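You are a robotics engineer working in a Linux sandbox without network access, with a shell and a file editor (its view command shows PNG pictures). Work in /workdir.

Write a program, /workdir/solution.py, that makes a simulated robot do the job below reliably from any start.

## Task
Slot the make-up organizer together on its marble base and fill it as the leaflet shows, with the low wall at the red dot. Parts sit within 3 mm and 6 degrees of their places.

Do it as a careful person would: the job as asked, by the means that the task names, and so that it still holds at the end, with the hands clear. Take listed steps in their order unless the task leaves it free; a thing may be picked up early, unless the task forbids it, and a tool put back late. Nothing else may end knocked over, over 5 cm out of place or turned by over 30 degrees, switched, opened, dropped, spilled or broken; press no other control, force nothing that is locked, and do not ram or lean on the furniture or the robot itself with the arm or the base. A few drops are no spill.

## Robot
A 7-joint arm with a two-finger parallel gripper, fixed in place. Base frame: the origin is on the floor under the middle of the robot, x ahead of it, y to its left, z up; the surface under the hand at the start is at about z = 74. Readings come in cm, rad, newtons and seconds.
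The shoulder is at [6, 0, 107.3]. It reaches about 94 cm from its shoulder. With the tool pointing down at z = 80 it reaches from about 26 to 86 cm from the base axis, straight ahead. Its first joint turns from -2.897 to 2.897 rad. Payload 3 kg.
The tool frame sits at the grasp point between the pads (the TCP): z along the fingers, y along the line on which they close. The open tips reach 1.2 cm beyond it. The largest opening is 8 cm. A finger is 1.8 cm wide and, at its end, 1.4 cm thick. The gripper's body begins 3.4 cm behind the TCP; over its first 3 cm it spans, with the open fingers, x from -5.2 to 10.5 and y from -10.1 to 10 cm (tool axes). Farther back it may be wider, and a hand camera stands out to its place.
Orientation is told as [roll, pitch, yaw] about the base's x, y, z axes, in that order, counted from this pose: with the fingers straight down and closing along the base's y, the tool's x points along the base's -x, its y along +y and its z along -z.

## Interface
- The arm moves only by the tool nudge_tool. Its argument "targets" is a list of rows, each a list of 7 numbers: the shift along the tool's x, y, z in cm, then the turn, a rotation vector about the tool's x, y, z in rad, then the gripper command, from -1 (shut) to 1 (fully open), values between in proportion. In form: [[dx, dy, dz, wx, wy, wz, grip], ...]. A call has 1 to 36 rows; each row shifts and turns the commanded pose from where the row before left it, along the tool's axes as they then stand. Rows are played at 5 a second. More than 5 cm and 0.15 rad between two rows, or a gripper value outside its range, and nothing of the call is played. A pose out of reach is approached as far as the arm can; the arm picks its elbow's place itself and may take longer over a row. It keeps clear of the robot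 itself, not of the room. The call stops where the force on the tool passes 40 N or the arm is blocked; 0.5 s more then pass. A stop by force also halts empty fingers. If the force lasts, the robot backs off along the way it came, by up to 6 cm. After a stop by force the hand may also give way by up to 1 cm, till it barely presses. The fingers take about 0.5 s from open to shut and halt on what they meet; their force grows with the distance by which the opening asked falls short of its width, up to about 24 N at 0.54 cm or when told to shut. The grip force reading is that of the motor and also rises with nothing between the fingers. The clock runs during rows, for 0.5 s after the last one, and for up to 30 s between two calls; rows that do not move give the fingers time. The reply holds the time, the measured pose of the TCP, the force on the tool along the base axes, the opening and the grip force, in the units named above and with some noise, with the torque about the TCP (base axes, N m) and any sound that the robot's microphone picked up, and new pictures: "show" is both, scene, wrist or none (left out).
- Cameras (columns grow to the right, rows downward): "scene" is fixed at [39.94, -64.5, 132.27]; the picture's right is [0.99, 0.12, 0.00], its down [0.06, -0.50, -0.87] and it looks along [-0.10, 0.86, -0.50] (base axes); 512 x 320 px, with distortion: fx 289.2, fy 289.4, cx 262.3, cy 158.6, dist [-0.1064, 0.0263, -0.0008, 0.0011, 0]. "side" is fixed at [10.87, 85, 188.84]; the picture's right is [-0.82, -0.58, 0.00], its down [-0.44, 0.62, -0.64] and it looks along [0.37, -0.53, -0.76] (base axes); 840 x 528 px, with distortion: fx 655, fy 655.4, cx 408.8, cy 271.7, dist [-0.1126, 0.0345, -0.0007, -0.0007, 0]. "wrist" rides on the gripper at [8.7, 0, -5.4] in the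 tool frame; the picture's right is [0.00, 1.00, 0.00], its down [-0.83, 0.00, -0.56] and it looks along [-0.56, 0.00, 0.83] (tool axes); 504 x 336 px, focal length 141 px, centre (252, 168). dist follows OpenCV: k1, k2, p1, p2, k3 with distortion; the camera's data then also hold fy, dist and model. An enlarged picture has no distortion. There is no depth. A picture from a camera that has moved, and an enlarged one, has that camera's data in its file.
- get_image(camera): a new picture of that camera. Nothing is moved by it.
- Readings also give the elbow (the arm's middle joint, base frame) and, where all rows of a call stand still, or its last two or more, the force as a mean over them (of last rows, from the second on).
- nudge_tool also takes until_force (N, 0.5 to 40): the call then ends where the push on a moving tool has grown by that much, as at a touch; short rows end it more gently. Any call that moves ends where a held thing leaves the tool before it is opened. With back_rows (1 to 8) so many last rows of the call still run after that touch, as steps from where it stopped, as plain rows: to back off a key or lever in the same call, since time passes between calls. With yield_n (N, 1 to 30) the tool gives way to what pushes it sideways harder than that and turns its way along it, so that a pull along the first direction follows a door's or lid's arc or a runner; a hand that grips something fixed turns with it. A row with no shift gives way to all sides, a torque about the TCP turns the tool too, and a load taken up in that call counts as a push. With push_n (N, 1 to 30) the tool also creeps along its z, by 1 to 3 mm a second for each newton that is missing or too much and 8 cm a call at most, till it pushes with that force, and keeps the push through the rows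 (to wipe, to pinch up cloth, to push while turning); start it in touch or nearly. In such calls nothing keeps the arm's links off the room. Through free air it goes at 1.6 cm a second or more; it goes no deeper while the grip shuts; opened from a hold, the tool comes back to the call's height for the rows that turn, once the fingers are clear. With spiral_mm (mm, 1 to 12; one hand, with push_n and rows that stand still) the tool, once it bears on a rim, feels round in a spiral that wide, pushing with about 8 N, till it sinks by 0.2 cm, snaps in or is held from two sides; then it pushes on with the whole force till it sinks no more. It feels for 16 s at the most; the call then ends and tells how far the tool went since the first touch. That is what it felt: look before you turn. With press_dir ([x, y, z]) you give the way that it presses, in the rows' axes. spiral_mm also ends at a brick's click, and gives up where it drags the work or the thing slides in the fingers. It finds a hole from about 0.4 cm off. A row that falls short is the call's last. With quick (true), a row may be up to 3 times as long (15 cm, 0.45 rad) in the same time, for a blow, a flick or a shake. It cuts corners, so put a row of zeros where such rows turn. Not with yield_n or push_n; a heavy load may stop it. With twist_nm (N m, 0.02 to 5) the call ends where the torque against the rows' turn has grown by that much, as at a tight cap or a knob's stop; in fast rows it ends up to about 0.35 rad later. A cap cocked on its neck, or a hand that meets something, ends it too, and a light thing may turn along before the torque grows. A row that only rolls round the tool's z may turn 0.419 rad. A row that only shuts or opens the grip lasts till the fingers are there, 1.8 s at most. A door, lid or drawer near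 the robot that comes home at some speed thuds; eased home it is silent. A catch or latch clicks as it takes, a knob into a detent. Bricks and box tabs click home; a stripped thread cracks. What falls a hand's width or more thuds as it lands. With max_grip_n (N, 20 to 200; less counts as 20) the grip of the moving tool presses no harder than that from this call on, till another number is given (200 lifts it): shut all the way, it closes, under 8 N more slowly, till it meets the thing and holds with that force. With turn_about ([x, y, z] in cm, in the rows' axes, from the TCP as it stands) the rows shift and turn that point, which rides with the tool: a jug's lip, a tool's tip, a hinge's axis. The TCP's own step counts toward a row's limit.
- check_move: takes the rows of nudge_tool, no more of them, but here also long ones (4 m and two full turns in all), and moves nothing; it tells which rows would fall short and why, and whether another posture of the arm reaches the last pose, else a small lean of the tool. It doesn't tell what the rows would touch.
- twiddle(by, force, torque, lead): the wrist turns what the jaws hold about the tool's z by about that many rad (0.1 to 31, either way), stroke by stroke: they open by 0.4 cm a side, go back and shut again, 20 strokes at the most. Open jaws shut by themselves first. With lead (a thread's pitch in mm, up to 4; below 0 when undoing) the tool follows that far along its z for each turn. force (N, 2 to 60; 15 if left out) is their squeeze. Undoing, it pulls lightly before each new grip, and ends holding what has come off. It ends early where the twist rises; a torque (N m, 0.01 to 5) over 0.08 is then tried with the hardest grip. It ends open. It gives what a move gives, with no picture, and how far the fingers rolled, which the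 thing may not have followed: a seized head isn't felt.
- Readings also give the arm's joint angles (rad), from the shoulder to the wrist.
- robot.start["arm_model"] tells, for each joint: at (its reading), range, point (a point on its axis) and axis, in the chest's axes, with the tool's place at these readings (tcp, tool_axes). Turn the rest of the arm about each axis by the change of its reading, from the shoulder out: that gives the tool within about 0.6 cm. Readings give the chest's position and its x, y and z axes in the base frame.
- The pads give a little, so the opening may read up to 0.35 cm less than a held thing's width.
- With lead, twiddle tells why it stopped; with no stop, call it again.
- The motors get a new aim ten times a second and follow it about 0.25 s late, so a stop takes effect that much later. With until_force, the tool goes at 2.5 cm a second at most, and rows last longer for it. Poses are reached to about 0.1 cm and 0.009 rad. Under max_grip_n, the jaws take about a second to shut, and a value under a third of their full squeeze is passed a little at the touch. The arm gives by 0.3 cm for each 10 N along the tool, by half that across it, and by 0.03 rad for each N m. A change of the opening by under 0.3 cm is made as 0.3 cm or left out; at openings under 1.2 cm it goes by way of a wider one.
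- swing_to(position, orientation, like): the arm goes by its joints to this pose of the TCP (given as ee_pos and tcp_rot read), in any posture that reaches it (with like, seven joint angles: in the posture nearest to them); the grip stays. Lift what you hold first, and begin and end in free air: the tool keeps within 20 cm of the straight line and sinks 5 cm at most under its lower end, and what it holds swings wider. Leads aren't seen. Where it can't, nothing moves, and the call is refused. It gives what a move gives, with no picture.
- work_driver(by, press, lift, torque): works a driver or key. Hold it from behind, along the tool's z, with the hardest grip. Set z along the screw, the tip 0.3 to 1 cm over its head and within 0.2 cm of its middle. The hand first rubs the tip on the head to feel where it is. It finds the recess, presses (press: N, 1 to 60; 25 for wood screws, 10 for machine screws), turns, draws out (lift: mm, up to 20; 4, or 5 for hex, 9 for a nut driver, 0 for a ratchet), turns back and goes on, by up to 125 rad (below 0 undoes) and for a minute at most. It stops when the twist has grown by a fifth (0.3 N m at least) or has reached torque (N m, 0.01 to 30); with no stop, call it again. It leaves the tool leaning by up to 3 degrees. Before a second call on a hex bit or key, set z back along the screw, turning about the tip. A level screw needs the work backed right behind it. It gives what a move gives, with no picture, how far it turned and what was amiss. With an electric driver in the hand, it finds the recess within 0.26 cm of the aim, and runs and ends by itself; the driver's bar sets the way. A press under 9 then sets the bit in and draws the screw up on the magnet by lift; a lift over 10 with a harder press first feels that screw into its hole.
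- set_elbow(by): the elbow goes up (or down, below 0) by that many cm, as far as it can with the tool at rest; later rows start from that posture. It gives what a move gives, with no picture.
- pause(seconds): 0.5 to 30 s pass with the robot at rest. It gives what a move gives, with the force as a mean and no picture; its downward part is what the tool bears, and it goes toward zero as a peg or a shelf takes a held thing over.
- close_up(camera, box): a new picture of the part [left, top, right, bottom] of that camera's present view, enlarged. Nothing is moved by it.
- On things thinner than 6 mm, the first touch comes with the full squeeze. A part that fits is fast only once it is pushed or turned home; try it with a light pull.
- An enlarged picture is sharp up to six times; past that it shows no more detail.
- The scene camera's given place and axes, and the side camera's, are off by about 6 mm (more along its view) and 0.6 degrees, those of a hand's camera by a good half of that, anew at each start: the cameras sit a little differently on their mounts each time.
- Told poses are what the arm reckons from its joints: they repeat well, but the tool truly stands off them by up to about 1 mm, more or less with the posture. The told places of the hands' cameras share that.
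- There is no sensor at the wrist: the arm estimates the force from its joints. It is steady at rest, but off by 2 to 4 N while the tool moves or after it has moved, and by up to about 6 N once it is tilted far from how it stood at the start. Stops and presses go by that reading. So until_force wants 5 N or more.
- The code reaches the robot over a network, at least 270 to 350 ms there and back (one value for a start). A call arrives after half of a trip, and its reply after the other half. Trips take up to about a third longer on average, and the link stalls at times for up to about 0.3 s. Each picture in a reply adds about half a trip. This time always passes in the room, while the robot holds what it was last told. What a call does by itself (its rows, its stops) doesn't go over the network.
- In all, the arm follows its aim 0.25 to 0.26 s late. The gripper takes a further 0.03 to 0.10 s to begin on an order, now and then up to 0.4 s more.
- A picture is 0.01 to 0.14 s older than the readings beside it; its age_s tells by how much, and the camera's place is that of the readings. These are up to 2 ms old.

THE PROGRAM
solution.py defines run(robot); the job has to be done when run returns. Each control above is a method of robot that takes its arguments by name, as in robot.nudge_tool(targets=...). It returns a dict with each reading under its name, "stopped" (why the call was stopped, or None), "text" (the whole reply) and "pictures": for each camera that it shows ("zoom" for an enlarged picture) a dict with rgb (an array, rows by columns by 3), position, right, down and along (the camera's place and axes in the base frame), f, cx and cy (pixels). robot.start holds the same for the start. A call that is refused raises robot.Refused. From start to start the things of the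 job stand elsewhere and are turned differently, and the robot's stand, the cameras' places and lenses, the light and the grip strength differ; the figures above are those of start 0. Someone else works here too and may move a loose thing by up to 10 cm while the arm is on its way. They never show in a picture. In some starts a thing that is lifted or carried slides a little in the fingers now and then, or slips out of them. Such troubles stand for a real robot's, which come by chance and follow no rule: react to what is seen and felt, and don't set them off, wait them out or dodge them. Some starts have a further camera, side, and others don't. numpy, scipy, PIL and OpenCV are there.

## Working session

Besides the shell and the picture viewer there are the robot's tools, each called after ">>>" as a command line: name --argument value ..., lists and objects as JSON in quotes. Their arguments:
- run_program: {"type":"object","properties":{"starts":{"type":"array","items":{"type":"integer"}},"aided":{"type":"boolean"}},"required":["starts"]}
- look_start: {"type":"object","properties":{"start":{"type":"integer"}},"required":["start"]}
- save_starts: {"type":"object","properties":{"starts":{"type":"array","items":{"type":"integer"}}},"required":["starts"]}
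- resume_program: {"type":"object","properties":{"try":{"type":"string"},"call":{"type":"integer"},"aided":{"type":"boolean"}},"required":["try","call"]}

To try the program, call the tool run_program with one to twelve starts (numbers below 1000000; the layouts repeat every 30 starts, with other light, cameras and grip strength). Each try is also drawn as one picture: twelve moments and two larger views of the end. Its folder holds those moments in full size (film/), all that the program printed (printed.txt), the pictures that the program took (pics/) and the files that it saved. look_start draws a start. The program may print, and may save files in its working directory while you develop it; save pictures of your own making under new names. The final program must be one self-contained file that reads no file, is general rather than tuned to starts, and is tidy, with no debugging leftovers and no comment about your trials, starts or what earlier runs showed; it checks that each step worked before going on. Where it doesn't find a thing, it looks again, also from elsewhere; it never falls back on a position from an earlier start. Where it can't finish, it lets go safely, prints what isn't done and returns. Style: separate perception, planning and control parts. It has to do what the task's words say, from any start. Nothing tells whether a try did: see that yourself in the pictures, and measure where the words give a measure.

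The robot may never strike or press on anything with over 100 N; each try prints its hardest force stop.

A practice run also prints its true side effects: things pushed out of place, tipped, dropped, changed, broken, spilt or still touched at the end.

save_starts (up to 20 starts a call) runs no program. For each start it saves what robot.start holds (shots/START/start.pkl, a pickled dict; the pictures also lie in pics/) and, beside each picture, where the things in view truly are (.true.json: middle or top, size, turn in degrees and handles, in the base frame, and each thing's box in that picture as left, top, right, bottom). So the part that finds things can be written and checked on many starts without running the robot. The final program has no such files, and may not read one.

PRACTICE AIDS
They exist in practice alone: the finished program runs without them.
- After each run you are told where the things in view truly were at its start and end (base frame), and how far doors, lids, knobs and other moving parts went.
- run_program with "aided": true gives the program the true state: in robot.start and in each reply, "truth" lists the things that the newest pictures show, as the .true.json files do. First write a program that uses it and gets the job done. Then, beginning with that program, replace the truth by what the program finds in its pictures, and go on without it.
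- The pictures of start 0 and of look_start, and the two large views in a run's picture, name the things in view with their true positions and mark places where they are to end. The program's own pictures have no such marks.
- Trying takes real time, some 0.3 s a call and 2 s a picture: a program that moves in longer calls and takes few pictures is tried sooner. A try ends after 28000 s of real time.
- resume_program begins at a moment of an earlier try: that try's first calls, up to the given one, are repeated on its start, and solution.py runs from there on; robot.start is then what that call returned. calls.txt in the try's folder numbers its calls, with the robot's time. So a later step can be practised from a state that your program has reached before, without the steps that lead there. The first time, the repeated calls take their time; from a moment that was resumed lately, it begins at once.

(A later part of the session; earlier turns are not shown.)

```bash
cd /workdir/dev; cat p60_plan.py
```

```text
# ======================================================================================
# Planning: grasps, places and ways between them
# ======================================================================================

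@dataclass
class Goal:
    """A pose of a part, the way up that frees it, and from how high it may be let go."""
    pose: np.ndarray
    lift: float = 2.5
    drop: float = 0.0
    cost: float = 0.0
    actual: np.ndarray = None  # where the part is, if the closing fingers are to turn it first


@dataclass
class Dock:
    """A pose at which a part is taken or left, and the ways there with and without it."""
    tool: np.ndarray
    bare: np.ndarray
    laden: np.ndarray
    posture: np.ndarray
    opening: float
    cost: float
    goal: Goal


@dataclass
class Move:
    part: Part
    grasp: Grasp
    take: Dock
    leave: Dock
    step: Step = None  # none where the part is only put down elsewhere


@dataclass
class Push:
    """A straight stroke of the fingertips against a part, and where it should leave the part."""
    part: Part
    start: np.ndarray
    end: np.ndarray
    posture: np.ndarray
    result: np.ndarray
    cost: float


def shortfall(gap, wanted):
    """A cost that grows as a gap gets smaller than wanted."""
    return np.maximum(0, 1 - gap / wanted) ** 2


class Planner:
    LEAVING_GAPS = (0.4, 0.8, 1.25)  # beside the open pads, the best first
    PUSH_OPENING = 1.0

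    def __init__(self, arm, scene):
        self.arm, self.scene = arm, scene
        self.refused = []  # postures that the robot would not go to

    def arm_gaps(self, postures, obstacles):
        centres, radii = self.arm.balls(postures)
        tall = obstacles.only(obstacles.tops > (centres[..., 2] - radii).min() - 4)
        return np.minimum((tall.distance(centres) - radii).min(-1), 4.0)

    def posture(self, T, obstacles, near=None, pull=0.0):
        """The most comfortable posture for a pose that keeps the arm clear, and its cost."""
        Q = self.arm.postures(T)
        slack = np.minimum(Q - self.arm.low, self.arm.high - Q)
        bend = Q[:, 3] - self.arm.straight
        cost = (0.5 * Q[:, 2] ** 2 + 0.15 * Q[:, 4] ** 2 + 3 * shortfall(slack, 0.45).sum(1)
                + 6 * shortfall(bend, 0.8) + 5 * shortfall(self.arm.high[3] - Q[:, 3], 0.55))
        for refused in self.refused:
            cost += 12 * (np.abs(Q - refused).max(1) < 0.3)
        if near is not None:
            cost += pull * ((Q - near) ** 2).sum(1)
        order = [i for i in np.argsort(cost) if slack[i].min() > 0.07 and bend[i] > 0.22][:40]
        if not order:
            return None, np.inf
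        gaps = self.arm_gaps(Q[order], obstacles)
        cost = np.where(gaps > 0.8, cost[order] + 5 * shortfall(gaps, 4), np.inf)
        return (Q[order][cost.argmin()] if np.isfinite(cost.min()) else None), cost.min()

    def follows(self, T, posture, obstacles):
        """Whether the arm gets from a posture to a pose nearby without a flip."""
        q, _ = self.posture(T, obstacles, posture, 8)
        return q is not None and np.abs(q - posture).max() < 0.8

    @staticmethod
    def crowding(poses, opening, obstacles, held=False):
        """The cost of the hand's nearness to the obstacles at these poses.

        A plan keeps some room in reserve, which may be used up once the part is held.
        """
        fingers = finger_boxes(opening).along(poses).gap(obstacles, 0.8)
        if fingers < (-0.1 if held else 0.1):
            return np.inf
        body = (HAND_BODY + HAND_CAMERA).along(poses).gap(obstacles, 1.6)
        return np.inf if body < (0.05 if held else 0.35) else 2 * shortfall(fingers, 0.8) + 3 * shortfall(body, 1.6)

    def dock(self, part, grasp, goal, obstacles, gaps):
        """The best way to have the hand at a part's pose; gaps are those beside the open pads."""
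        tool, held = shifted(goal.pose, Z * goal.drop) @ grasp.tool, grasp.held
        laden = shifted(tool, Z * (goal.lift - goal.drop))
        if not (self.arm.may_reach(tool) and np.isfinite(
                self.crowding([tool], grasp.width + 2 * min(gaps), obstacles, held))):
            return None
        posture, cost = self.posture(tool, obstacles)
        if posture is None or not self.follows(laden, posture, obstacles):
            return None
        cost += self.crowding(poses_between(tool, laden, 1.0), grasp.width, obstacles, held)
        own = part.kind.shape.boxes.at(goal.pose if goal.actual is None else goal.actual)
        body, best = HAND_BODY + HAND_CAMERA, None
        body_room = min(0.3, body.at(tool).gap(own) - 0.05) if held else 0.3
        for (rank, gap), (extra, way) in itertools.product(
                enumerate(gaps), ((0, -tool[:3, 2]), (0.4, unit(Z - tool[:3, 2])), (0.8, Z))):
            if best is not None and best.cost < cost + extra + 0.7 * rank:
                continue
            opening, bare = min(grasp.width + 2 * gap, 8.0), shifted(tool, 7 * way)
            path = [tool] + poses_between(tool, bare, 1.2)
            total = cost + extra + 0.7 * rank + self.crowding(path, opening, obstacles, held)
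            if (total < (best.cost if best else np.inf)
                    and body.along(path).gap(own) > body_room
                    and finger_boxes(opening).along(path).gap(own) > (0.1 if held else 0.25)
                    and finger_boxes(opening).at(bare).gap(own) > 0.8
                    and self.follows(bare, posture, obstacles)):
                best = Dock(tool, bare, laden, posture, opening, total, goal)
        return best

    @staticmethod
    def options(part, grasp, goals, symmetries):
        """The goals in all their turns that could suit a grasp, the likeliest first."""
        if not goals:
            return []
        poses = np.array([goal.pose for goal in goals])[:, None] @ symmetries
        leans = np.arccos(np.clip(-poses[..., 2, :3] @ grasp.tool[:3, 2], -1, 1))
        steepest = math.radians(100 if part.kind.flat else 72)
        return sorted((replace(goals[i], pose=poses[i, k], cost=goals[i].cost + 2 * leans[i, k] ** 2)
                       for i, k in zip(*np.nonzero(leans < steepest))), key=lambda goal: goal.cost)

    def best_dock(self, part, grasp, options, obstacles, gaps, limit=np.inf):
        best = None
        for goal in options:
            if goal.cost >= limit:
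                break
            dock = self.dock(part, grasp, goal, obstacles, gaps)
            if dock is not None and dock.cost + goal.cost < limit:
                dock.cost += goal.cost
                best, limit = dock, dock.cost
        return best

    def release(self, part, grasp, goals, symmetries):
        """The best dock at which to leave a part that is held so."""
        return self.best_dock(part, grasp, self.options(part, grasp, goals, symmetries),
                              self.scene.obstacles(part), self.LEAVING_GAPS)

    def freeing_lift(self, part):
        """How far a part has to go up to be clear of what is around it."""
        around, lift = self.scene.obstacles(part), 1.3
        while lift < 7 and part.boxes.at(pose(Z * lift)).gap(around) < 0.2:
            lift += 0.4
        return lift + 1.2

    @staticmethod
    def rough_sources(part, grasp, lift):
        """The poses to which the closing fingers could turn a part, about the level of the pads."""
        T, pivot = part.pose, apply(part.pose, Z * grasp.tool[2, 3])
        if grasp.edgewise:
            axis, costs = T[:3, 1], {angle: 8 * angle for angle in (0.15, 0.3)}
            pivot = apply(T, grasp.tool[:3, 3])
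        elif part.kind.flat:
            axis, costs = T[:3, 0], {angle: 12 * angle for angle in (0.07, 0.14, 0.21, 0.33, 0.45)}
        else:
            # A pad that stops short of a corner squeezes the part away like a pip.
            ahead = max(np.cross(grasp.tool[:3, 1], (T @ part.kind.symmetries)[:, 2, :3]),
                        key=np.linalg.norm)
            to_end = part.kind.shape.size @ np.abs(ahead) / 2 - abs(apply(grasp.tool, 0.3 * Z) @ ahead)
            axis, costs = Z, {}
            for angle in (0.17, 0.35, 0.52, 0.68):
                corner = grasp.width / 2 * math.sin(angle) - to_end * math.cos(angle)
                if corner < 0.5:
                    costs[angle] = 3 * angle + 8 * max(corner, 0)
        return [Goal(turned_about(T, pivot, axis * sign * angle), lift, cost=cost, actual=T)
                for angle, cost in costs.items() for sign in (1, -1)]

    def transfer(self, part, goals, ignoring=(), rough=False):
        """The grasp and the two docks that best bring a part to one of the goals."""
        kind, obstacles = part.kind, self.scene.obstacles(part, *ignoring)
        if kind.flat:
            gaps = (0.6, 0.4, 0.9, 1.2) if rough else (0.6, 0.4)
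        else:
            gaps = (1.6, 1.1) if rough else (1.1, 0.6, 0.35)
        lift, candidates = self.freeing_lift(part), []
        for grasp in kind.grasps:
            sources = self.rough_sources(part, grasp, lift) if rough else [Goal(part.pose, lift)]
            here = [goal for goal in self.options(part, grasp, sources, kind.symmetries)
                    if self.arm.may_reach(goal.pose @ grasp.tool)]
            there = here and self.options(part, grasp, goals, kind.symmetries)
            if there:
                candidates.append((grasp.cost + here[0].cost + there[0].cost, grasp, here, there))
        best, limit = None, np.inf
        for bound, grasp, here, there in sorted(candidates, key=lambda item: item[0]):
            if bound + 0.5 >= limit:
                break
            take = self.best_dock(part, grasp, here, obstacles, gaps,
                                  limit - grasp.cost - there[0].cost)
            leave = take and self.best_dock(part, grasp, there, obstacles, self.LEAVING_GAPS,
                                            limit - grasp.cost - take.cost)
            if leave:
                best, limit = Move(part, grasp, take, leave), grasp.cost + take.cost + leave.cost
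        return best

    @staticmethod
    def seat_goals(step, seat):
        """A holder's cell leaves no room for fingers, so it may slide down the last bit."""
        drops = (0, 0.6, 1.0, 1.4, 1.9) if step.kind.hollow else (0,)
        return [Goal(seat, step.depth + 1.2, drop, 1.2 * drop) for drop in drops]

    def seating(self, part, step, ignoring=()):
        goals = self.seat_goals(step, self.scene.seat(step))
        move = self.transfer(part, goals, ignoring)
        if move is None and part.kind.flat:
            move = self.transfer(part, goals, ignoring, rough=True)
        return move and replace(move, step=step)

    def shifting(self, part, ignoring=()):
        """A move that leaves a part on a free spot: standing if it can, else lying."""
        for standing, rough in ((True, False), (True, True), (False, False), (False, True)):
            move = self.transfer(part, self.rest_goals(part, standing), ignoring, rough)
            if move:
                return move
        return None

    def stroke(self, part, result, tip, way, bearing, obstacles):
        """The best push along a way that ends with the fingertips at a point."""
        best, hand = None, hand_boxes(self.PUSH_OPENING)
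        for quarter, lean in itertools.product(range(4), (0, 0.4, -0.4, 0.8, -0.8)):
            R = turn(Z * (bearing + quarter * math.pi / 2)) @ TOOL_DOWN @ turn(Y * lean)
            end = pose(tip - 1.2 * R[:, 2] + 0.9 * abs(math.sin(lean)) * Z, R)
            line = [shifted(end, -back * way) for back in np.arange(0, 32, 0.5)]
            count = 1 + max(k for k, T in enumerate(line[:-1])
                            if not k or hand.at(T).gap(part.boxes, 0.7) < 0.6)
            start, above = line[count], [shifted(line[count], Z * up) for up in range(1, 8)]
            cost = 2 * abs(lean) + self.crowding(line[:count + 1] + above, self.PUSH_OPENING, obstacles)
            if cost < (best.cost if best else np.inf) and hand.along(above).gap(part.boxes) > 0.3:
                posture, comfort = self.posture(start, obstacles)
                if (cost + comfort < (best.cost if best else np.inf)
                        and all(self.follows(T, posture, obstacles) for T in (above[-1], end))):
                    best = Push(part, start, end, posture, result, cost + comfort)
        return best

    def pressing(self, part, step):
        """A push that sends a holder home, if it has stuck on the way down into its cell."""
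        seat = nearest_turn(part.kind, self.scene.seat(step), part.pose)
        miss = twist_between(seat, part.pose)
        if not (part.kind.hollow and np.abs(miss[:2]).max() < 0.6 and 0 < miss[2] < 2.8
                and np.linalg.norm(miss[3:]) < 0.15):
            return None
        return self.stroke(part, seat, apply(seat, Z * (part.kind.height / 2 - 0.1)), -Z,
                           math.atan2(seat[1, 0], seat[0, 0]), self.scene.obstacles(part))

    def grip_room(self, kind, T, obstacles):
        """The least crowding with which a part could be gripped from above."""
        least = np.inf
        for grasp in kind.grasps:
            for tool in T @ kind.symmetries @ grasp.tool:
                if tool[2, 2] < -0.9 and abs(tool[2, 1]) < 0.2 and self.arm.may_reach(tool):
                    least = min(least, self.crowding([tool], min(grasp.width + 2.2, 8), obstacles))
        return least

    def shoving(self, part):
        """A level push that takes a part to where there is room to grip it."""
        kind, T, obstacles = part.kind, part.pose, self.scene.obstacles(part)
        corners, (low, high) = part.boxes.corners(), self.scene.region()
        longest = T[:3, np.argmax(kind.shape.size * np.hypot(*T[:2, :3]))]
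        heading, slim, hopes = math.atan2(longest[1], longest[0]), kind.shape.boxes.grown(-0.3), []
        for angle in np.arange(12) * math.tau / 12:
            way = turn(Z * (heading + angle)) @ X
            climb = Z * np.clip(longest[2] * math.cos(angle), 0, 0.15)
            for length in (4, 8, 13, 18):
                swept = slim.along([shifted(T, s * (way + climb) + 0.2 * Z) for s in range(1, length)])
                result = self.scene.settled(kind, shifted(T, length * way))
                if (swept.gap(obstacles) < min(0.05, slim.at(T).gap(obstacles))
                        or np.minimum(result[:3, 3] - low, high - result[:3, 3])[:2].min() < 5):
                    break
                hopes.append((3 * self.grip_room(kind, result, obstacles) + 0.1 * length
                              + abs(math.sin(2 * angle)), heading + angle, result))
        best, limit = None, np.inf
        for (cost, bearing, result), level in itertools.product(
                sorted(hopes, key=lambda hope: hope[0]), (0.3, 0.8, 1.6)):
            way, height = turn(Z * bearing) @ X, corners[:, 2].min() + level
            if cost + level < limit and height < corners[:, 2].max():
                behind = ((T[:3, 3] - corners) @ way).max() + 0.9
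                push = self.stroke(part, result, np.r_[result[:2, 3], height] - behind * way, way,
                                   bearing, obstacles)
                if push and cost + level + push.cost < limit:
                    best, limit = push, cost + level + push.cost
        return best

    def in_the_way(self, other, move):
        for dock in (move.take, move.leave):
            path = [dock.tool] + poses_between(dock.tool, dock.bare, 1.2) + [dock.laden]
            if (self.crowding(path, dock.opening, other.boxes) > 2.5
                    or self.arm_gaps(dock.posture[None], other.boxes)[0] < 2):
                return True
        return False

    def next_move(self, step, *later):
        """The next move towards a step: it may first bring the part nearer or clear the way."""
        loose, seat = self.scene.loose(), self.scene.seat(step)
        way_in = step.kind.shape.boxes.along([shifted(seat, Z * lift) for lift in (0, 2, 4, 6)])
        astray = sorted((part for part in loose if part.boxes.gap(way_in) < 0.05),
                        key=lambda part: part.kind is step.kind)
        parts = astray or sorted((part for part in loose if part.kind is step.kind),
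                                 key=lambda part: (part.troubles, np.hypot(*part.pose[:2, 3])))
        awkward = [part for part in parts if not part.handy]
        if len(astray) > 1 or astray and astray[0].kind is not step.kind:
            parts, awkward = [], astray

        def moves(ignoring):
            return filter(None, itertools.chain(
                (self.seating(part, step, ignoring) for part in parts),
                (self.shifting(part, ignoring) for part in awkward)))

        presses = (self.pressing(part, step) for part in parts if part.troubles % 2 == 0)
        move = next(filter(None, itertools.chain(presses, moves([]))), None)
        if move:
            return move
        movable = [part for part in self.scene.parts if part.step in (None, *later)
                   and not part.kind.flat and not self.scene.locked(part)]
        for hope in moves(movable):
            blockers = [part for part in movable
                        if part is not hope.part and self.in_the_way(part, hope)]
            LOG('  blockers', [part.kind.name for part in blockers])  #DEV
            for part in sorted(blockers, key=lambda part: np.hypot(*part.pose[:2, 3])):
                move = self.shifting(part)
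                if move:
                    return move
        return next(filter(None, map(self.shoving, parts or awkward)), None)

    def free_spots(self, part, radius, count=3):
        """Roomy, level places on the table or the mat, within easy reach."""
        low, high = self.scene.region()
        ticks = [np.arange(a + radius + 3, b - radius - 3, 2.0) for a, b in zip(low[:2], high[:2])]
        grid = np.stack(np.meshgrid(*ticks, [0]), -1).reshape(-1, 3)
        grid[:, 2] = self.scene.floor(grid)
        ring = np.c_[circle(radius + 1.5, count=8), np.zeros(8)]
        level = (self.scene.floor(grid[:, None] + ring) == grid[:, 2:]).all(1)
        things = self.scene.obstacles(part)
        room = things.only(things.tops > self.scene.table + MAT_HEIGHT + 0.3).distance(grid + 2 * Z)
        cost = (6 * shortfall(room, radius + 12) + (np.hypot(*grid[:, :2].T) - 55) ** 2 / 200
                + np.linalg.norm(grid - part.pose[:3, 3], axis=1) / 80
                + 4 * shortfall(np.minimum(grid - low, high - grid)[:, :2].min(1), 22)
                + 8 * shortfall(np.linalg.norm(grid - self.scene.base[:3, 3], axis=1), 32))
        cost[~level | (room < radius + 2.5)] = np.inf
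        spots = []
        while len(spots) < count and np.isfinite(cost.min()):
            spots.append((grid[cost.argmin()], cost.min()))
            cost[np.linalg.norm(grid - spots[-1][0], axis=1) < 10] = np.inf
        return spots

    def rest_goals(self, part, standing):
        """Poses in which a part can be left on the table, to be taken anew."""
        kind = part.kind
        if standing and kind.flat:
            return self.slot_goals(part)
        if standing and kind.round:
            return []
        stance = pose(Z * kind.height / 2) if standing else kind.lying
        radius = 0.7 * kind.shape.size[0] if standing else 0.55 * kind.shape.size.max()
        return [Goal(pose(spot, turn(Z * (math.atan2(spot[1], spot[0]) + yaw))) @ stance, cost=cost)
                for spot, cost in self.free_spots(part, radius)
                for yaw in np.arange(2 if standing else 8) * math.pi / 4]

    def slot_goals(self, part):
        """The ways in which a wall can stand in a free slot of the rack: upright or on its end."""
        shape, others, goals = part.kind.shape, self.scene.others(part), []
        length, _, height = shape.size
        for (floor, room), yaw in itertools.product(self.scene.slots, (0, math.pi)):
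            stances = [(pose([x * (room - height - 2), 0, length / 2], turn(Y * math.pi / 2)), 4)
                       for x in (0, 0.5, -0.5)]
            for stance, cost in stances + [(pose(Z * height / 2), 0)] * bool(room >= length):
                T = floor @ pose(rotation=turn(Z * yaw)) @ stance
                if shape.boxes.at(T).gap(others) > 0.5:
                    goals.append(Goal(T, GROOVE_DEPTH + 1.2, cost=cost))
        return goals

    def hanging_goals(self, part):
        """Poses in which a part just touches the table, tilted as it is now or a little less."""
        goals, R = [], part.pose[:3, :3]
        for (spot, cost), yaw, lean in itertools.product(
                self.free_spots(part, 0.55 * part.kind.shape.size.max()),
                np.arange(8) * math.pi / 4, (0 * X, X, -X, Y, -Y)):
            turned = pose(rotation=turn(0.4 * lean) @ turn(Z * yaw) @ R)
            lowest = part.kind.shape.boxes.at(turned).corners()[:, 2].min()
            goals.append(Goal(shifted(turned, spot - Z * lowest), cost=cost + 3 * lean @ lean))
        return goals

    def viewpoint(self, mount, target, wish, posture, swivel=0.0):
        """A posture high over the table that has the camera on a target, from near a wished place."""
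        obstacles, best, least = self.scene.obstacles(), None, np.inf
        outward = unit(wish * [1, 1, 0])
        shifts = [out * outward + side * np.cross(Z, outward) + up * Z for out, side, up in
                  itertools.product((0, -5, 5, -10, 10, -17, 17, -25), (0, -6, 6), (0, 5, 10))]
        for shift in sorted(shifts, key=np.linalg.norm):
            eye, price = wish + shift, np.linalg.norm(shift) / 4
            if price >= least:
                break
            sight = unit(target - eye)
            price += 2 * obstacles.hide((target - 7 * sight)[None], eye)[0]
            for extra, pitch in itertools.product((0, 0.6, -0.6), (0.3, 0.6)):
                right = turn(Z * (math.atan2(eye[1], eye[0]) + swivel + extra)) @ Y
                right = unit(right - sight * (sight @ right))
                R = np.c_[np.cross(right, sight), right, sight] @ turn(Y * (0.6 - pitch))
                T = pose(eye - R @ mount[:3, 3], R)
                hand = hand_boxes(8).at(T)
                if (np.hypot(*T[:2, 3]) > 27 and hand.corners()[:, 2].min() > self.scene.table + 14
                        and hand.gap(obstacles) > 2.5):
                    q, cost = self.posture(T, obstacles, posture, 0.05)
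                    cost += price + abs(extra) + 2 * (pitch - 0.3)
                    if cost < least:
                        best, least = q, cost
        return best

    def passable(self, q0, q1, load, obstacles):
        """Whether the joints can go straight from one posture to another."""
        count = max(2, math.ceil(np.abs(q1 - q0).max() / 0.035))
        Q = q0 + np.linspace(0, 1, count + 1)[1:-1, None] * (q1 - q0)
        ends = np.array([self.arm.tool(q)[:3, 3] for q in (q0, q1)])
        swept = Boxes()
        for q in Q:
            T = self.arm.tool(q)
            distance = np.linalg.norm(ends - T[:3, 3], axis=1).min()
            if np.hypot(*T[:2, 3]) < 24:
                return False
            swept += load.grown(min(2.5, 0.2 * distance)).at(T)
        return swept.gap(obstacles, 0.5) > 0 and self.arm_gaps(Q, obstacles).min() > 0.6

    def escape(self, posture, load, obstacles):
        """The short straight way that best gets the hand and its load out of a tight place."""
        T = self.arm.tool(posture)

        def room(offset):
            q, _ = self.posture(shifted(T, offset), obstacles, posture, 8)
            if q is None or np.abs(q - posture).max() > 0.8:
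                return -np.inf
            gaps = [load.at(shifted(T, offset * k / 4)).gap(obstacles, 3) for k in (1, 2, 3, 4)]
            return 4 * min(gaps) + gaps[-1] + 0.1 * offset[2]

        return max((5 * unit([x, y, 1]) for x, y in itertools.product((0, -0.5, 0.5, -1.2, 1.2), repeat=2)),
                   key=room)

    def route(self, q0, q1, load, obstacles):
        """Postures by which the hand and its load get from q0 to q1, the last being q1."""
        if self.passable(q0, q1, load, obstacles):
            return [q1]
        ends = [(q, self.arm.tool(q)) for q in (q0, q1)]
        top = max(T[2, 3] for _, T in ends)
        known = {}

        def via(end, rise, pull):
            if (end, rise, pull) not in known:
                q, T = ends[end]
                lifted = shifted(T, np.r_[-pull * unit(T[:2, 3]), top + rise - T[2, 3]])
                found = q
                if gap_between(T, lifted)[0] > 0.5:
                    found = self.posture(lifted, obstacles, q, 2)[0]
                    if found is not None and (np.abs(found - q).max() > 1.2
                                              or not self.passable(q, found, load, obstacles)):
                        found = None
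                known[end, rise, pull] = found
            return known[end, rise, pull]

        choices = itertools.product((0, 3, 6, 10, 15, 22, 30), (0, 6, 14), (0, 6, 14))
        for rise, first, second in sorted(choices, key=lambda c: 2 * c[0] + c[1] + c[2]):
            a, b = via(0, rise, first), via(1, rise, second)
            if a is not None and b is not None and self.passable(a, b, load, obstacles):
                return [q for q in (a, b) if q is not q0 and q is not q1] + [q1]
        return None
```

```bash
cd /workdir/dev; cat p70_control.py p80_work.py
```

```text
# ======================================================================================
# Control: the hand and its camera
# ======================================================================================

class Trouble(Exception):
    """A step went wrong in a way that another try may mend."""


class Hand:
    def __init__(self, robot):
        self.robot, self.arm = robot, Arm(robot.start)
        self.grip = min(robot.start["opening"] / 4 - 1, 1)
        self.held, self.in_hand = None, None  # a part, and its pose in the tool's frame
        self.note(robot.start)
        self.camera = Camera("wrist", robot.start["pictures"]["wrist"], self.tool)
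        self.room_camera = Camera("scene", robot.start["pictures"]["scene"])

    def ask(self, control, **arguments):
        try:
            return control(**arguments)
        except self.robot.Refused as refusal:
            raise Trouble(f"the robot refused a call ({refusal})") from refusal

    def note(self, reply):
        rotation = Rotation.from_euler("xyz", reply["tcp_rot"]).as_matrix() @ TOOL_DOWN
        self.tool, self.joints = pose(reply["ee_pos"], rotation), np.array(reply["joint angles"])
        self.opening, self.force = reply["opening"], np.array(reply["force"])
        self.stopped = reply.get("stopped")
        if self.held:
            self.held.pose = self.tool @ self.in_hand
        self.reply = reply  #DEV

    def hold(self, part, T):
        """Notes that a part, which is now at T, rides with the tool."""
        self.held, self.in_hand, part.pose = part, inverse(self.tool) @ T, T

    @property
    def load(self):
        """The boxes of the hand and of what it holds, in the tool's frame."""
        boxes = hand_boxes(self.opening)
        return boxes + self.held.kind.shape.boxes.at(self.in_hand) if self.held else boxes

    def rows(self, poses):
        steps = [inverse(A) @ B for A, B in zip([self.tool] + poses, poses)]
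        return [[*step[:3, 3], *turn_vector(step[:3, :3]), self.grip] for step in steps]

    def play(self, rows, **options):
        """Plays rows of any number. Returns whether they all ran."""
        for first in range(0, len(rows), 36):
            targets = [[float(value) for value in row] for row in rows[first:first + 36]]
            self.note(self.ask(self.robot.nudge_tool, targets=targets, **options))
            if self.stopped:
                LOG('stopped', self.stopped, self.force)  #DEV
                return False
        return True

    def glide(self, T, step=1.5, **options):
        """Moves the tool in a straight line."""
        return self.play(self.rows(poses_between(self.tool, T, step)), **options)

    def shift(self, offset, step=1.5, **options):
        return self.glide(shifted(self.tool, offset), step, **options)

    def settle(self, T):
        """Goes as near to a pose close by as the arm's steps of 1 mm and half a degree allow."""
        for attempt in range(7):
            miss = twist_between(self.tool, T)
            if attempt < 4 and np.abs(miss[3:]).max() > 0.0058:
                moved = self.glide(T, 1.0)
            elif np.abs(miss[:3]).max() > 0.058:
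                moved = self.shift(np.round(miss[:3], 1) * (np.abs(miss[:3]) > 0.058), 1.0)
            else:
                break
            if not moved:
                return False
        return True

    def swing(self, posture, splits=3):
        """Goes by the joints to a posture, in shorter stretches if the robot refuses the whole."""
        T = self.arm.tool(posture)
        orientation = Rotation.from_matrix(T[:3, :3] @ TOOL_DOWN).as_euler("xyz")
        try:
            self.note(self.robot.swing_to(position=T[:3, 3].tolist(), like=posture.tolist(),
                                          orientation=orientation.tolist()))
        except self.robot.Refused:
            self.stopped = None
            LOG('  refused', self.joints, posture)  #DEV
            return (splits > 0 and self.swing((self.joints + posture) / 2, splits - 1)
                    and self.swing(posture, splits - 1))
        if self.stopped or np.abs(self.joints - posture).max() > .15:  #DEV
            LOG('  swing', self.stopped, self.joints - posture)  #DEV
        return not self.stopped

    def open_to(self, opening):
        self.grip = float(np.clip(opening / 4 - 1, -1, 1))
        self.play([[0] * 6 + [self.grip]])

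    def rest(self, seconds=0.5):
        self.note(self.robot.pause(seconds=seconds))

    def close_up(self, camera, box, robot):
        reply = self.ask(self.robot.close_up, camera=camera.name, box=box)
        return View(reply["pictures"]["zoom"], camera, robot)

    def picture(self, points, rows=215):
        """An enlarged view of the part of the wrist picture in which the points lie."""
        return self.close_up(self.camera, self.camera.box(apply(inverse(self.tool), points), rows),
                             (finger_boxes(self.opening) + HAND_BODY).at(self.tool))

    def room_picture(self, points):
        """The same from the camera that is fixed in the room."""
        centres, radii = self.arm.balls(self.joints)
        links = Boxes(centres, [np.eye(3)] * len(radii), np.outer(radii, [0.9] * 3))
        return self.close_up(self.room_camera, self.room_camera.box(points),
                             links + hand_boxes(self.opening).grown(0.15).at(self.tool))
# ======================================================================================
# Control: picking parts up and putting them in
# ======================================================================================

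class Fitter:
    """Carries out moves, checking each stage by sight and by feel."""

    # Where one try after another is made to get a part in: along it and across it.
    PROBES = np.array([0 * X, 0 * X, X, -X, Y, -Y, 2 * X, -2 * X, X + Y, -X - Y, X - Y, Y - X,
                       2 * Y, -2 * Y]) * [0.2, 0.17, 0]

    def __init__(self, scout):
        self.scout, self.hand, self.planner = scout, scout.hand, scout.planner
        self.scene = scout.scene
        self.width, self.origin = None, None  # of the held part, and where it was taken

    @property
    def grasp(self):
        return Grasp(inverse(self.hand.in_hand), self.hand.opening, held=True)

    def check_hold(self):
        if self.hand.held and self.hand.opening < min(self.width - 0.34, 0.6 * self.width):
            part, self.hand.held = self.hand.held, None
            self.scout.lose(part)
            self.scout.last_seen.append(self.origin)
            raise Trouble(f"the {part.kind.name} slipped out of the fingers")

    def confirm(self, part):
        """Looks at a part from just above it. Returns the small shift that it shows."""
        scene, kind = self.scene, part.kind
        wide = self.hand.picture(part.pose[:3, 3] + box_corners([-20, -20, -4], [20, 20, 6]))
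        for other in scene.loose():
            if not other.vouched and seems_gone(other, wide, scene.obstacles(other)):
                SHOW('moved', [wide], [(other.kind.shape, other.pose)])  #DEV
                other.vouched = True
                self.scout.examine(other.pose[:3, 3], 12)
                raise Trouble(f"the {other.kind.name} seems to have been moved")
        view = self.hand.picture(part.boxes.grown(0.5).corners())
        sigmas = [0.04, 0.15, 0.03, 0.03, 0.002, 0.005] if kind.flat else [0.15] * 3 + [0.01, 0.01, 0.03]
        sighting = refit(kind, part.pose, [view], scene.obstacles(part), sigmas)
        LOG('  pre c%.2f e%.2f' % (sighting.colour, sighting.edges), twist_between(part.pose, sighting.pose)); SHOW('pre', [view], [(kind.shape, sighting.pose)])  #DEV
        shift, angle = gap_between(part.pose, sighting.pose)
        if sighting.edges < 0.3 or shift > 0.6 or angle > 0.2:
            raise Trouble(f"the {kind.name} isn't as it was")
        change, part.pose = sighting.pose @ inverse(part.pose), sighting.pose
        return change

    def pick(self, move):
        hand, part, grasp, dock = self.hand, move.part, move.grasp, move.take
        hand.open_to(dock.opening)
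        self.scout.go_to(dock.bare, dock.posture)
        aim, way_back = self.confirm(part) @ dock.tool, hand.tool
        if hand.glide(aim, 1.0, until_force=10) and hand.settle(aim):
            deeper = -self.feel(aim[:3, 2], 0, 0.7) if grasp.edgewise else 0
            hand.open_to(0)
            hand.rest()
            LOG('  grip', hand.opening, hand.reply['gripper_force'], hand.force, deeper)  #DEV
            aligned = hand.tool @ pose(-Z * deeper) @ inverse(grasp.tool)
            askew = gap_between(aligned, nearest_turn(part.kind, part.pose, aligned))[1]
            widest = grasp.width / math.cos(askew) + 1.8 * math.tan(askew) + 0.3
            if grasp.width - 0.38 < hand.opening < widest:
                self.width, self.origin, part.step = grasp.width, part.pose[:3, 3], None
                turned = part.kind.flat or hand.opening < grasp.width + 0.3
                hand.hold(part, aligned if turned else part.pose)
                self.lift(dock.goal.lift)
                return
            hand.open_to(dock.opening)
        hand.glide(way_back, 1.0)
        raise Trouble(f"the {part.kind.name} could not be gripped")

    def lift(self, height):
        free = self.hand.shift(Z * height, 0.5, until_force=22)
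        self.check_hold()
        if not free:
            raise Trouble(f"the {self.hand.held.kind.name} sticks")

    def measure_hold(self):
        """Measures how the part sits between the fingers. Returns the wrist camera's view."""
        hand, part = self.hand, self.hand.held
        hand.rest()
        self.check_hold()
        for _ in range(3):
            expected = part.pose
            near = hand.picture(part.boxes.grown(0.8).corners(), 288)
            far = hand.room_picture(part.boxes.grown(3).corners())
            hand.hold(part, fit_held(part.kind, expected, hand.tool, near, far,
                                     self.scene.obstacles(part)))
            DUMP('held', kind=part.kind.name, T=expected, tool=hand.tool, views=[near, far], cover=vars(self.scene.obstacles(part)), fit=part.pose, truth=hand.robot.get_image(camera='wrist').get('truth') if 'truth' in hand.reply else None); SHOW('held', [far], [(part.kind.shape, part.pose)])  #DEV
            shift, angle = gap_between(expected, part.pose)
            if shift < 0.3 and angle < 0.06:
                break
        return near

    def measure_seat(self, step, view):
        """The seat as it shows in the same pictures as the part that hangs over it."""
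        scene, load = self.scene, self.hand.held.kind.shape.boxes.at(self.hand.held.pose)
        seat = scene.seat(step)
        views = [view, self.hand.picture(
            np.r_[step.kind.shape.boxes.at(seat).grown(2).corners(), load.corners()])]
        assembly = scene.assembly()
        cover = load.grown(0.05) + sum((p.boxes for p in scene.loose() if p is not self.hand.held), Boxes())
        base, share = best_fit(assembly, [scene.base], views,
                               expectation([0.2, 0.2, 0.05, 0.002, 0.002, 0.01]),
                               [0.3, 0.15, 0.08, 0.05], cover)
        LOG('  assembly %.2f' % share, twist_between(scene.base, base)); SHOW('hover', views, [(step.kind.shape, self.hand.held.pose), (assembly, base)])  #DEV
        change = base @ inverse(scene.base) if share > 0.25 else np.eye(4)
        if step.host:
            host = scene.seated(step.host)
            sighting = refit(host.kind, change @ host.pose, views,
                             load + scene.obstacles(host, self.hand.held), [0.12, 0.12, 0.03, 0.003, 0.003, 0.02])
            LOG('  host c%.2f e%.2f' % (sighting.colour, sighting.edges), twist_between(host.pose, sighting.pose))  #DEV
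            if sighting.edges > 0.3:
                change = sighting.pose @ inverse(host.pose)
        return change @ seat

    def feel(self, way, distance, beyond):
        """Goes a distance along a way, and a little beyond if nothing is met there.

        Returns how far short of that distance the hand came to rest.
        """
        hand = self.hand
        hand.rest()
        bias, end = hand.force, hand.tool[:3, 3] + distance * way
        stops = [distance - 0.8] * int(distance > 2) + [0.35, 0.1]
        for stop in stops + (list(np.arange(-0.1, -beyond - 0.11, -0.2)) if beyond else [0]):
            short = (end - hand.tool[:3, 3]) @ way
            if short < stop + 0.05:
                continue
            free = hand.shift(way * (short - stop), 0.25, until_force=8)
            hand.rest()
            self.check_hold()
            push, short = (bias - hand.force) @ way, (end - hand.tool[:3, 3]) @ way
            LOG('    down', hand.tool[:3, 3] - end, hand.force - bias)  #DEV
            if push > 4:
                hand.shift(-way * round(push / 40, 1))
                break
            if not free:
                return max(short - 0.4, stop)
        return short

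    def lower(self, target, beyond):
        """Lowers the held part to a pose. Returns how far above it the part came to rest."""
        return self.feel(-Z, (self.hand.held.pose - target)[2, 3], beyond)

    def put(self, goals, step=None):
        """Brings the held part down to one of the goals over which it hangs, and lets go."""
        hand, part = self.hand, self.hand.held
        for probe in self.PROBES:
            view = self.measure_hold()
            if step:
                seat = nearest_turn(part.kind, self.measure_seat(step, view), self.hand.held.pose)
                goals = self.planner.seat_goals(step, seat)
            dock = self.planner.release(part, self.grasp, goals, np.eye(4)[None])
            if dock is None:
                raise Trouble(f"the {part.kind.name} has shifted too far in the fingers")
            goal = dock.goal
            along = unit(np.cross(goal.pose[:3, 1], Z))
            entry = shifted(dock.laden, np.c_[along, np.cross(Z, along), Z] @ (probe - 0.8 * Z))
            if not (hand.glide(shifted(entry, 0.5 * Z), 1.0, until_force=10) and hand.settle(entry)):
                raise Trouble(f"the {part.kind.name} met something")
            short = self.lower(shifted(goal.pose, Z * goal.drop), 0 if goal.drop else 0.9)
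            LOG('  short %.2f drop %.1f' % (short, goal.drop))  #DEV
            if short < (0.3 if part.kind.flat or goal.drop > 1 else 0.9):
                self.let_go(dock)
                return
            self.lift(dock.laden[2, 3] - hand.tool[2, 3])
        raise Trouble(f"the {part.kind.name} doesn't go in")

    def let_go(self, dock):
        part, self.hand.held = self.hand.held, None
        part.pose = dock.goal.pose
        self.hand.open_to(dock.opening)
        self.hand.shift(dock.bare[:3, 3] - dock.tool[:3, 3], 0.8, until_force=15)
        self.hand.rest()

    def check_result(self, part, step):
        """Looks from where the hand has withdrawn to, and from all sides if there is doubt."""
        view = self.hand.picture(part.boxes.grown(0.5).corners())
        along = 0.04 if part.kind.flat else 0.12
        sighting = refit(part.kind, part.pose, [view], self.scene.obstacles(part),
                         [along, 0.12, 0.12, 0.03, 0.01, 0.02])
        LOG('  done c%.2f e%.2f' % (sighting.colour, sighting.edges), twist_between(part.pose, sighting.pose)); SHOW('done', [view], [(part.kind.shape, sighting.pose)])  #DEV
        part.pose, part.handy = sighting.pose, tilt_of(sighting.pose) < 0.1
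        fine = not step or self.scene.in_place(part.kind, part.pose, step)
        if step:
            self.scene.record(part, step)
        if not (fine and sighting.convincing and sighting.edges > 0.6):
            self.scout.examine(part.pose[:3, 3], 9)

    def carry(self, dock):
        try:
            self.scout.go_to(dock.laden, dock.posture)
        finally:
            self.check_hold()

    def push(self, push):
        hand, part = self.hand, push.part
        LOG('== ' + part.kind.name, 'push from', part.pose[:3, 3], 'to', push.result[:3, 3], 'tool', push.start[:3, 3], push.end[:3, 3], 'cost %.1f' % push.cost)  #DEV
        hand.open_to(self.planner.PUSH_OPENING)
        self.scout.go_to(shifted(push.start, 7 * Z), push.posture)
        self.confirm(part)
        if hand.glide(push.start, 1.0, until_force=8):
            hand.glide(push.end, 0.4, until_force=14)
            hand.shift(unit(push.start[:3, 3] - push.end[:3, 3]))
            part.pose = push.result
        hand.shift(7 * Z, 1.0, until_force=12)
        part.troubles += 1
        self.scene.take_stock(self.scout.steps)
        self.scout.examine(part.pose[:3, 3], 12)

    def perform(self, move):
        LOG('== ' + move.part.kind.name, 'to seat' if move.step else 'aside', 'rough' if move.take.goal.actual is not None else '', 'from', move.part.pose[:3, 3], 'to', move.leave.goal.pose[:3, 3], 'pad', move.grasp.tool[:3, 3], 'tilts %.0f %.0f' % tuple(180 - math.degrees(tilt_of(d.tool)) for d in (move.take, move.leave)), 'cost %.1f %.1f' % (move.take.cost, move.leave.cost))  #DEV
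        self.pick(move)
        if move.step:
            self.carry(move.leave)
            self.put([move.leave.goal], move.step)
            self.check_result(move.part, move.step)
        else:
            self.unload()

    def unload(self):
        """Frees the hand, by putting what it holds on a free spot."""
        part = self.hand.held
        docks = (self.planner.release(part, self.grasp, self.planner.rest_goals(part, standing),
                                      part.kind.symmetries) for standing in (True, False))
        dock = next(filter(None, docks), None)
        if dock is None:
            self.abandon()
            return
        self.carry(dock)
        self.put([dock.goal])
        self.check_result(part, None)

    def abandon(self):
        """Sets the held part down on a free spot just as it hangs, and lets it settle."""
        part = self.hand.held
        dock = self.planner.release(part, self.grasp, self.planner.hanging_goals(part), np.eye(4)[None])
        if dock is None:
            raise Trouble(f"there is no place to leave the {part.kind.name}")
        self.carry(dock)
        self.lower(dock.goal.pose, 0.9)
        self.let_go(dock)
        self.scout.lose(part)


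# ======================================================================================
# The job
# ======================================================================================

TABLE = 74.0
MOST_TROUBLES = 8  # at one step
MOST_MOVES = 70


class Job:
    def __init__(self, robot):
        self.hand, self.scene, self.steps = Hand(robot), Scene(TABLE), leaflet_steps()
        self.planner = Planner(self.hand.arm, self.scene)
        self.scout = Scout(self.hand, self.planner, self.steps)
        self.fitter = Fitter(self.scout)

    def undone(self):
        return [step for step in self.steps if not self.scene.seated(step)]

    def inspect(self):
        """Checks from all sides that what has gone into the organizer is still in place."""
        self.scout.examine(self.scene.base[:3, 3] + 4 * Z, 12)

    def advance(self, step):
        """Makes one move towards a step."""
        if self.hand.held:
            self.fitter.unload()
            self.inspect()
        if self.scout.last_seen or step.kind in self.scout.missing():
            self.scout.search()
        if self.undone()[0] is not step:
            return
        move = self.planner.next_move(*self.steps[self.steps.index(step):])
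        if move is None:
            SCENE('noway', self)  #DEV
            for part in self.scene.loose():
                if part.kind is step.kind and part in self.scene.parts:
                    self.scout.examine(part.pose[:3, 3], 12)
            raise Trouble(f"there is no way to bring the {step.kind.name} to its place")
        try:
            (self.fitter.push if isinstance(move, Push) else self.fitter.perform)(move)
        except Trouble:
            move.part.troubles += 1
            if not self.hand.held and not self.scout.last_seen:
                self.scout.examine(move.part.pose[:3, 3])
            raise

    def assemble(self):
        self.scout.survey()
        if self.scout.missing():
            self.scout.search()
        troubles = dict.fromkeys(self.steps, 0)
        for _ in range(MOST_MOVES):
            if not self.undone():
                self.inspect()
                if not self.undone():
                    return
            step = self.undone()[0]
            try:
                self.advance(step)
            except Trouble as trouble:
                LOG('TROUBLE', trouble); print('%.0f' % self.hand.reply['clock'], trouble)  #DEV
                troubles[step] += 1
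                if troubles[step] >= MOST_TROUBLES or sum(troubles.values()) >= 3 * MOST_TROUBLES:
                    raise

    def finish(self):
        """Lets go of anything that is still held, and takes the hand clear of the work."""
        hand = self.hand
        for put_down in (self.fitter.unload, self.fitter.abandon):
            if hand.held:
                with contextlib.suppress(Trouble):
                    put_down()
        if hand.held:
            hand.shift(-30 * Z, 0.5, until_force=8)
            hand.open_to(min(hand.opening + 2, 8))
        hand.shift(6 * Z, until_force=10)


def run(robot):
    job = Job(robot)
    try:
        job.assemble()
    except Trouble as trouble:
        print(f"Stopped: {trouble}.")
    job.finish()
    undone = [step.kind.name for step in job.undone()]
    print("Not done: " + ", ".join(undone) if undone else "The organizer is assembled and filled.")
```

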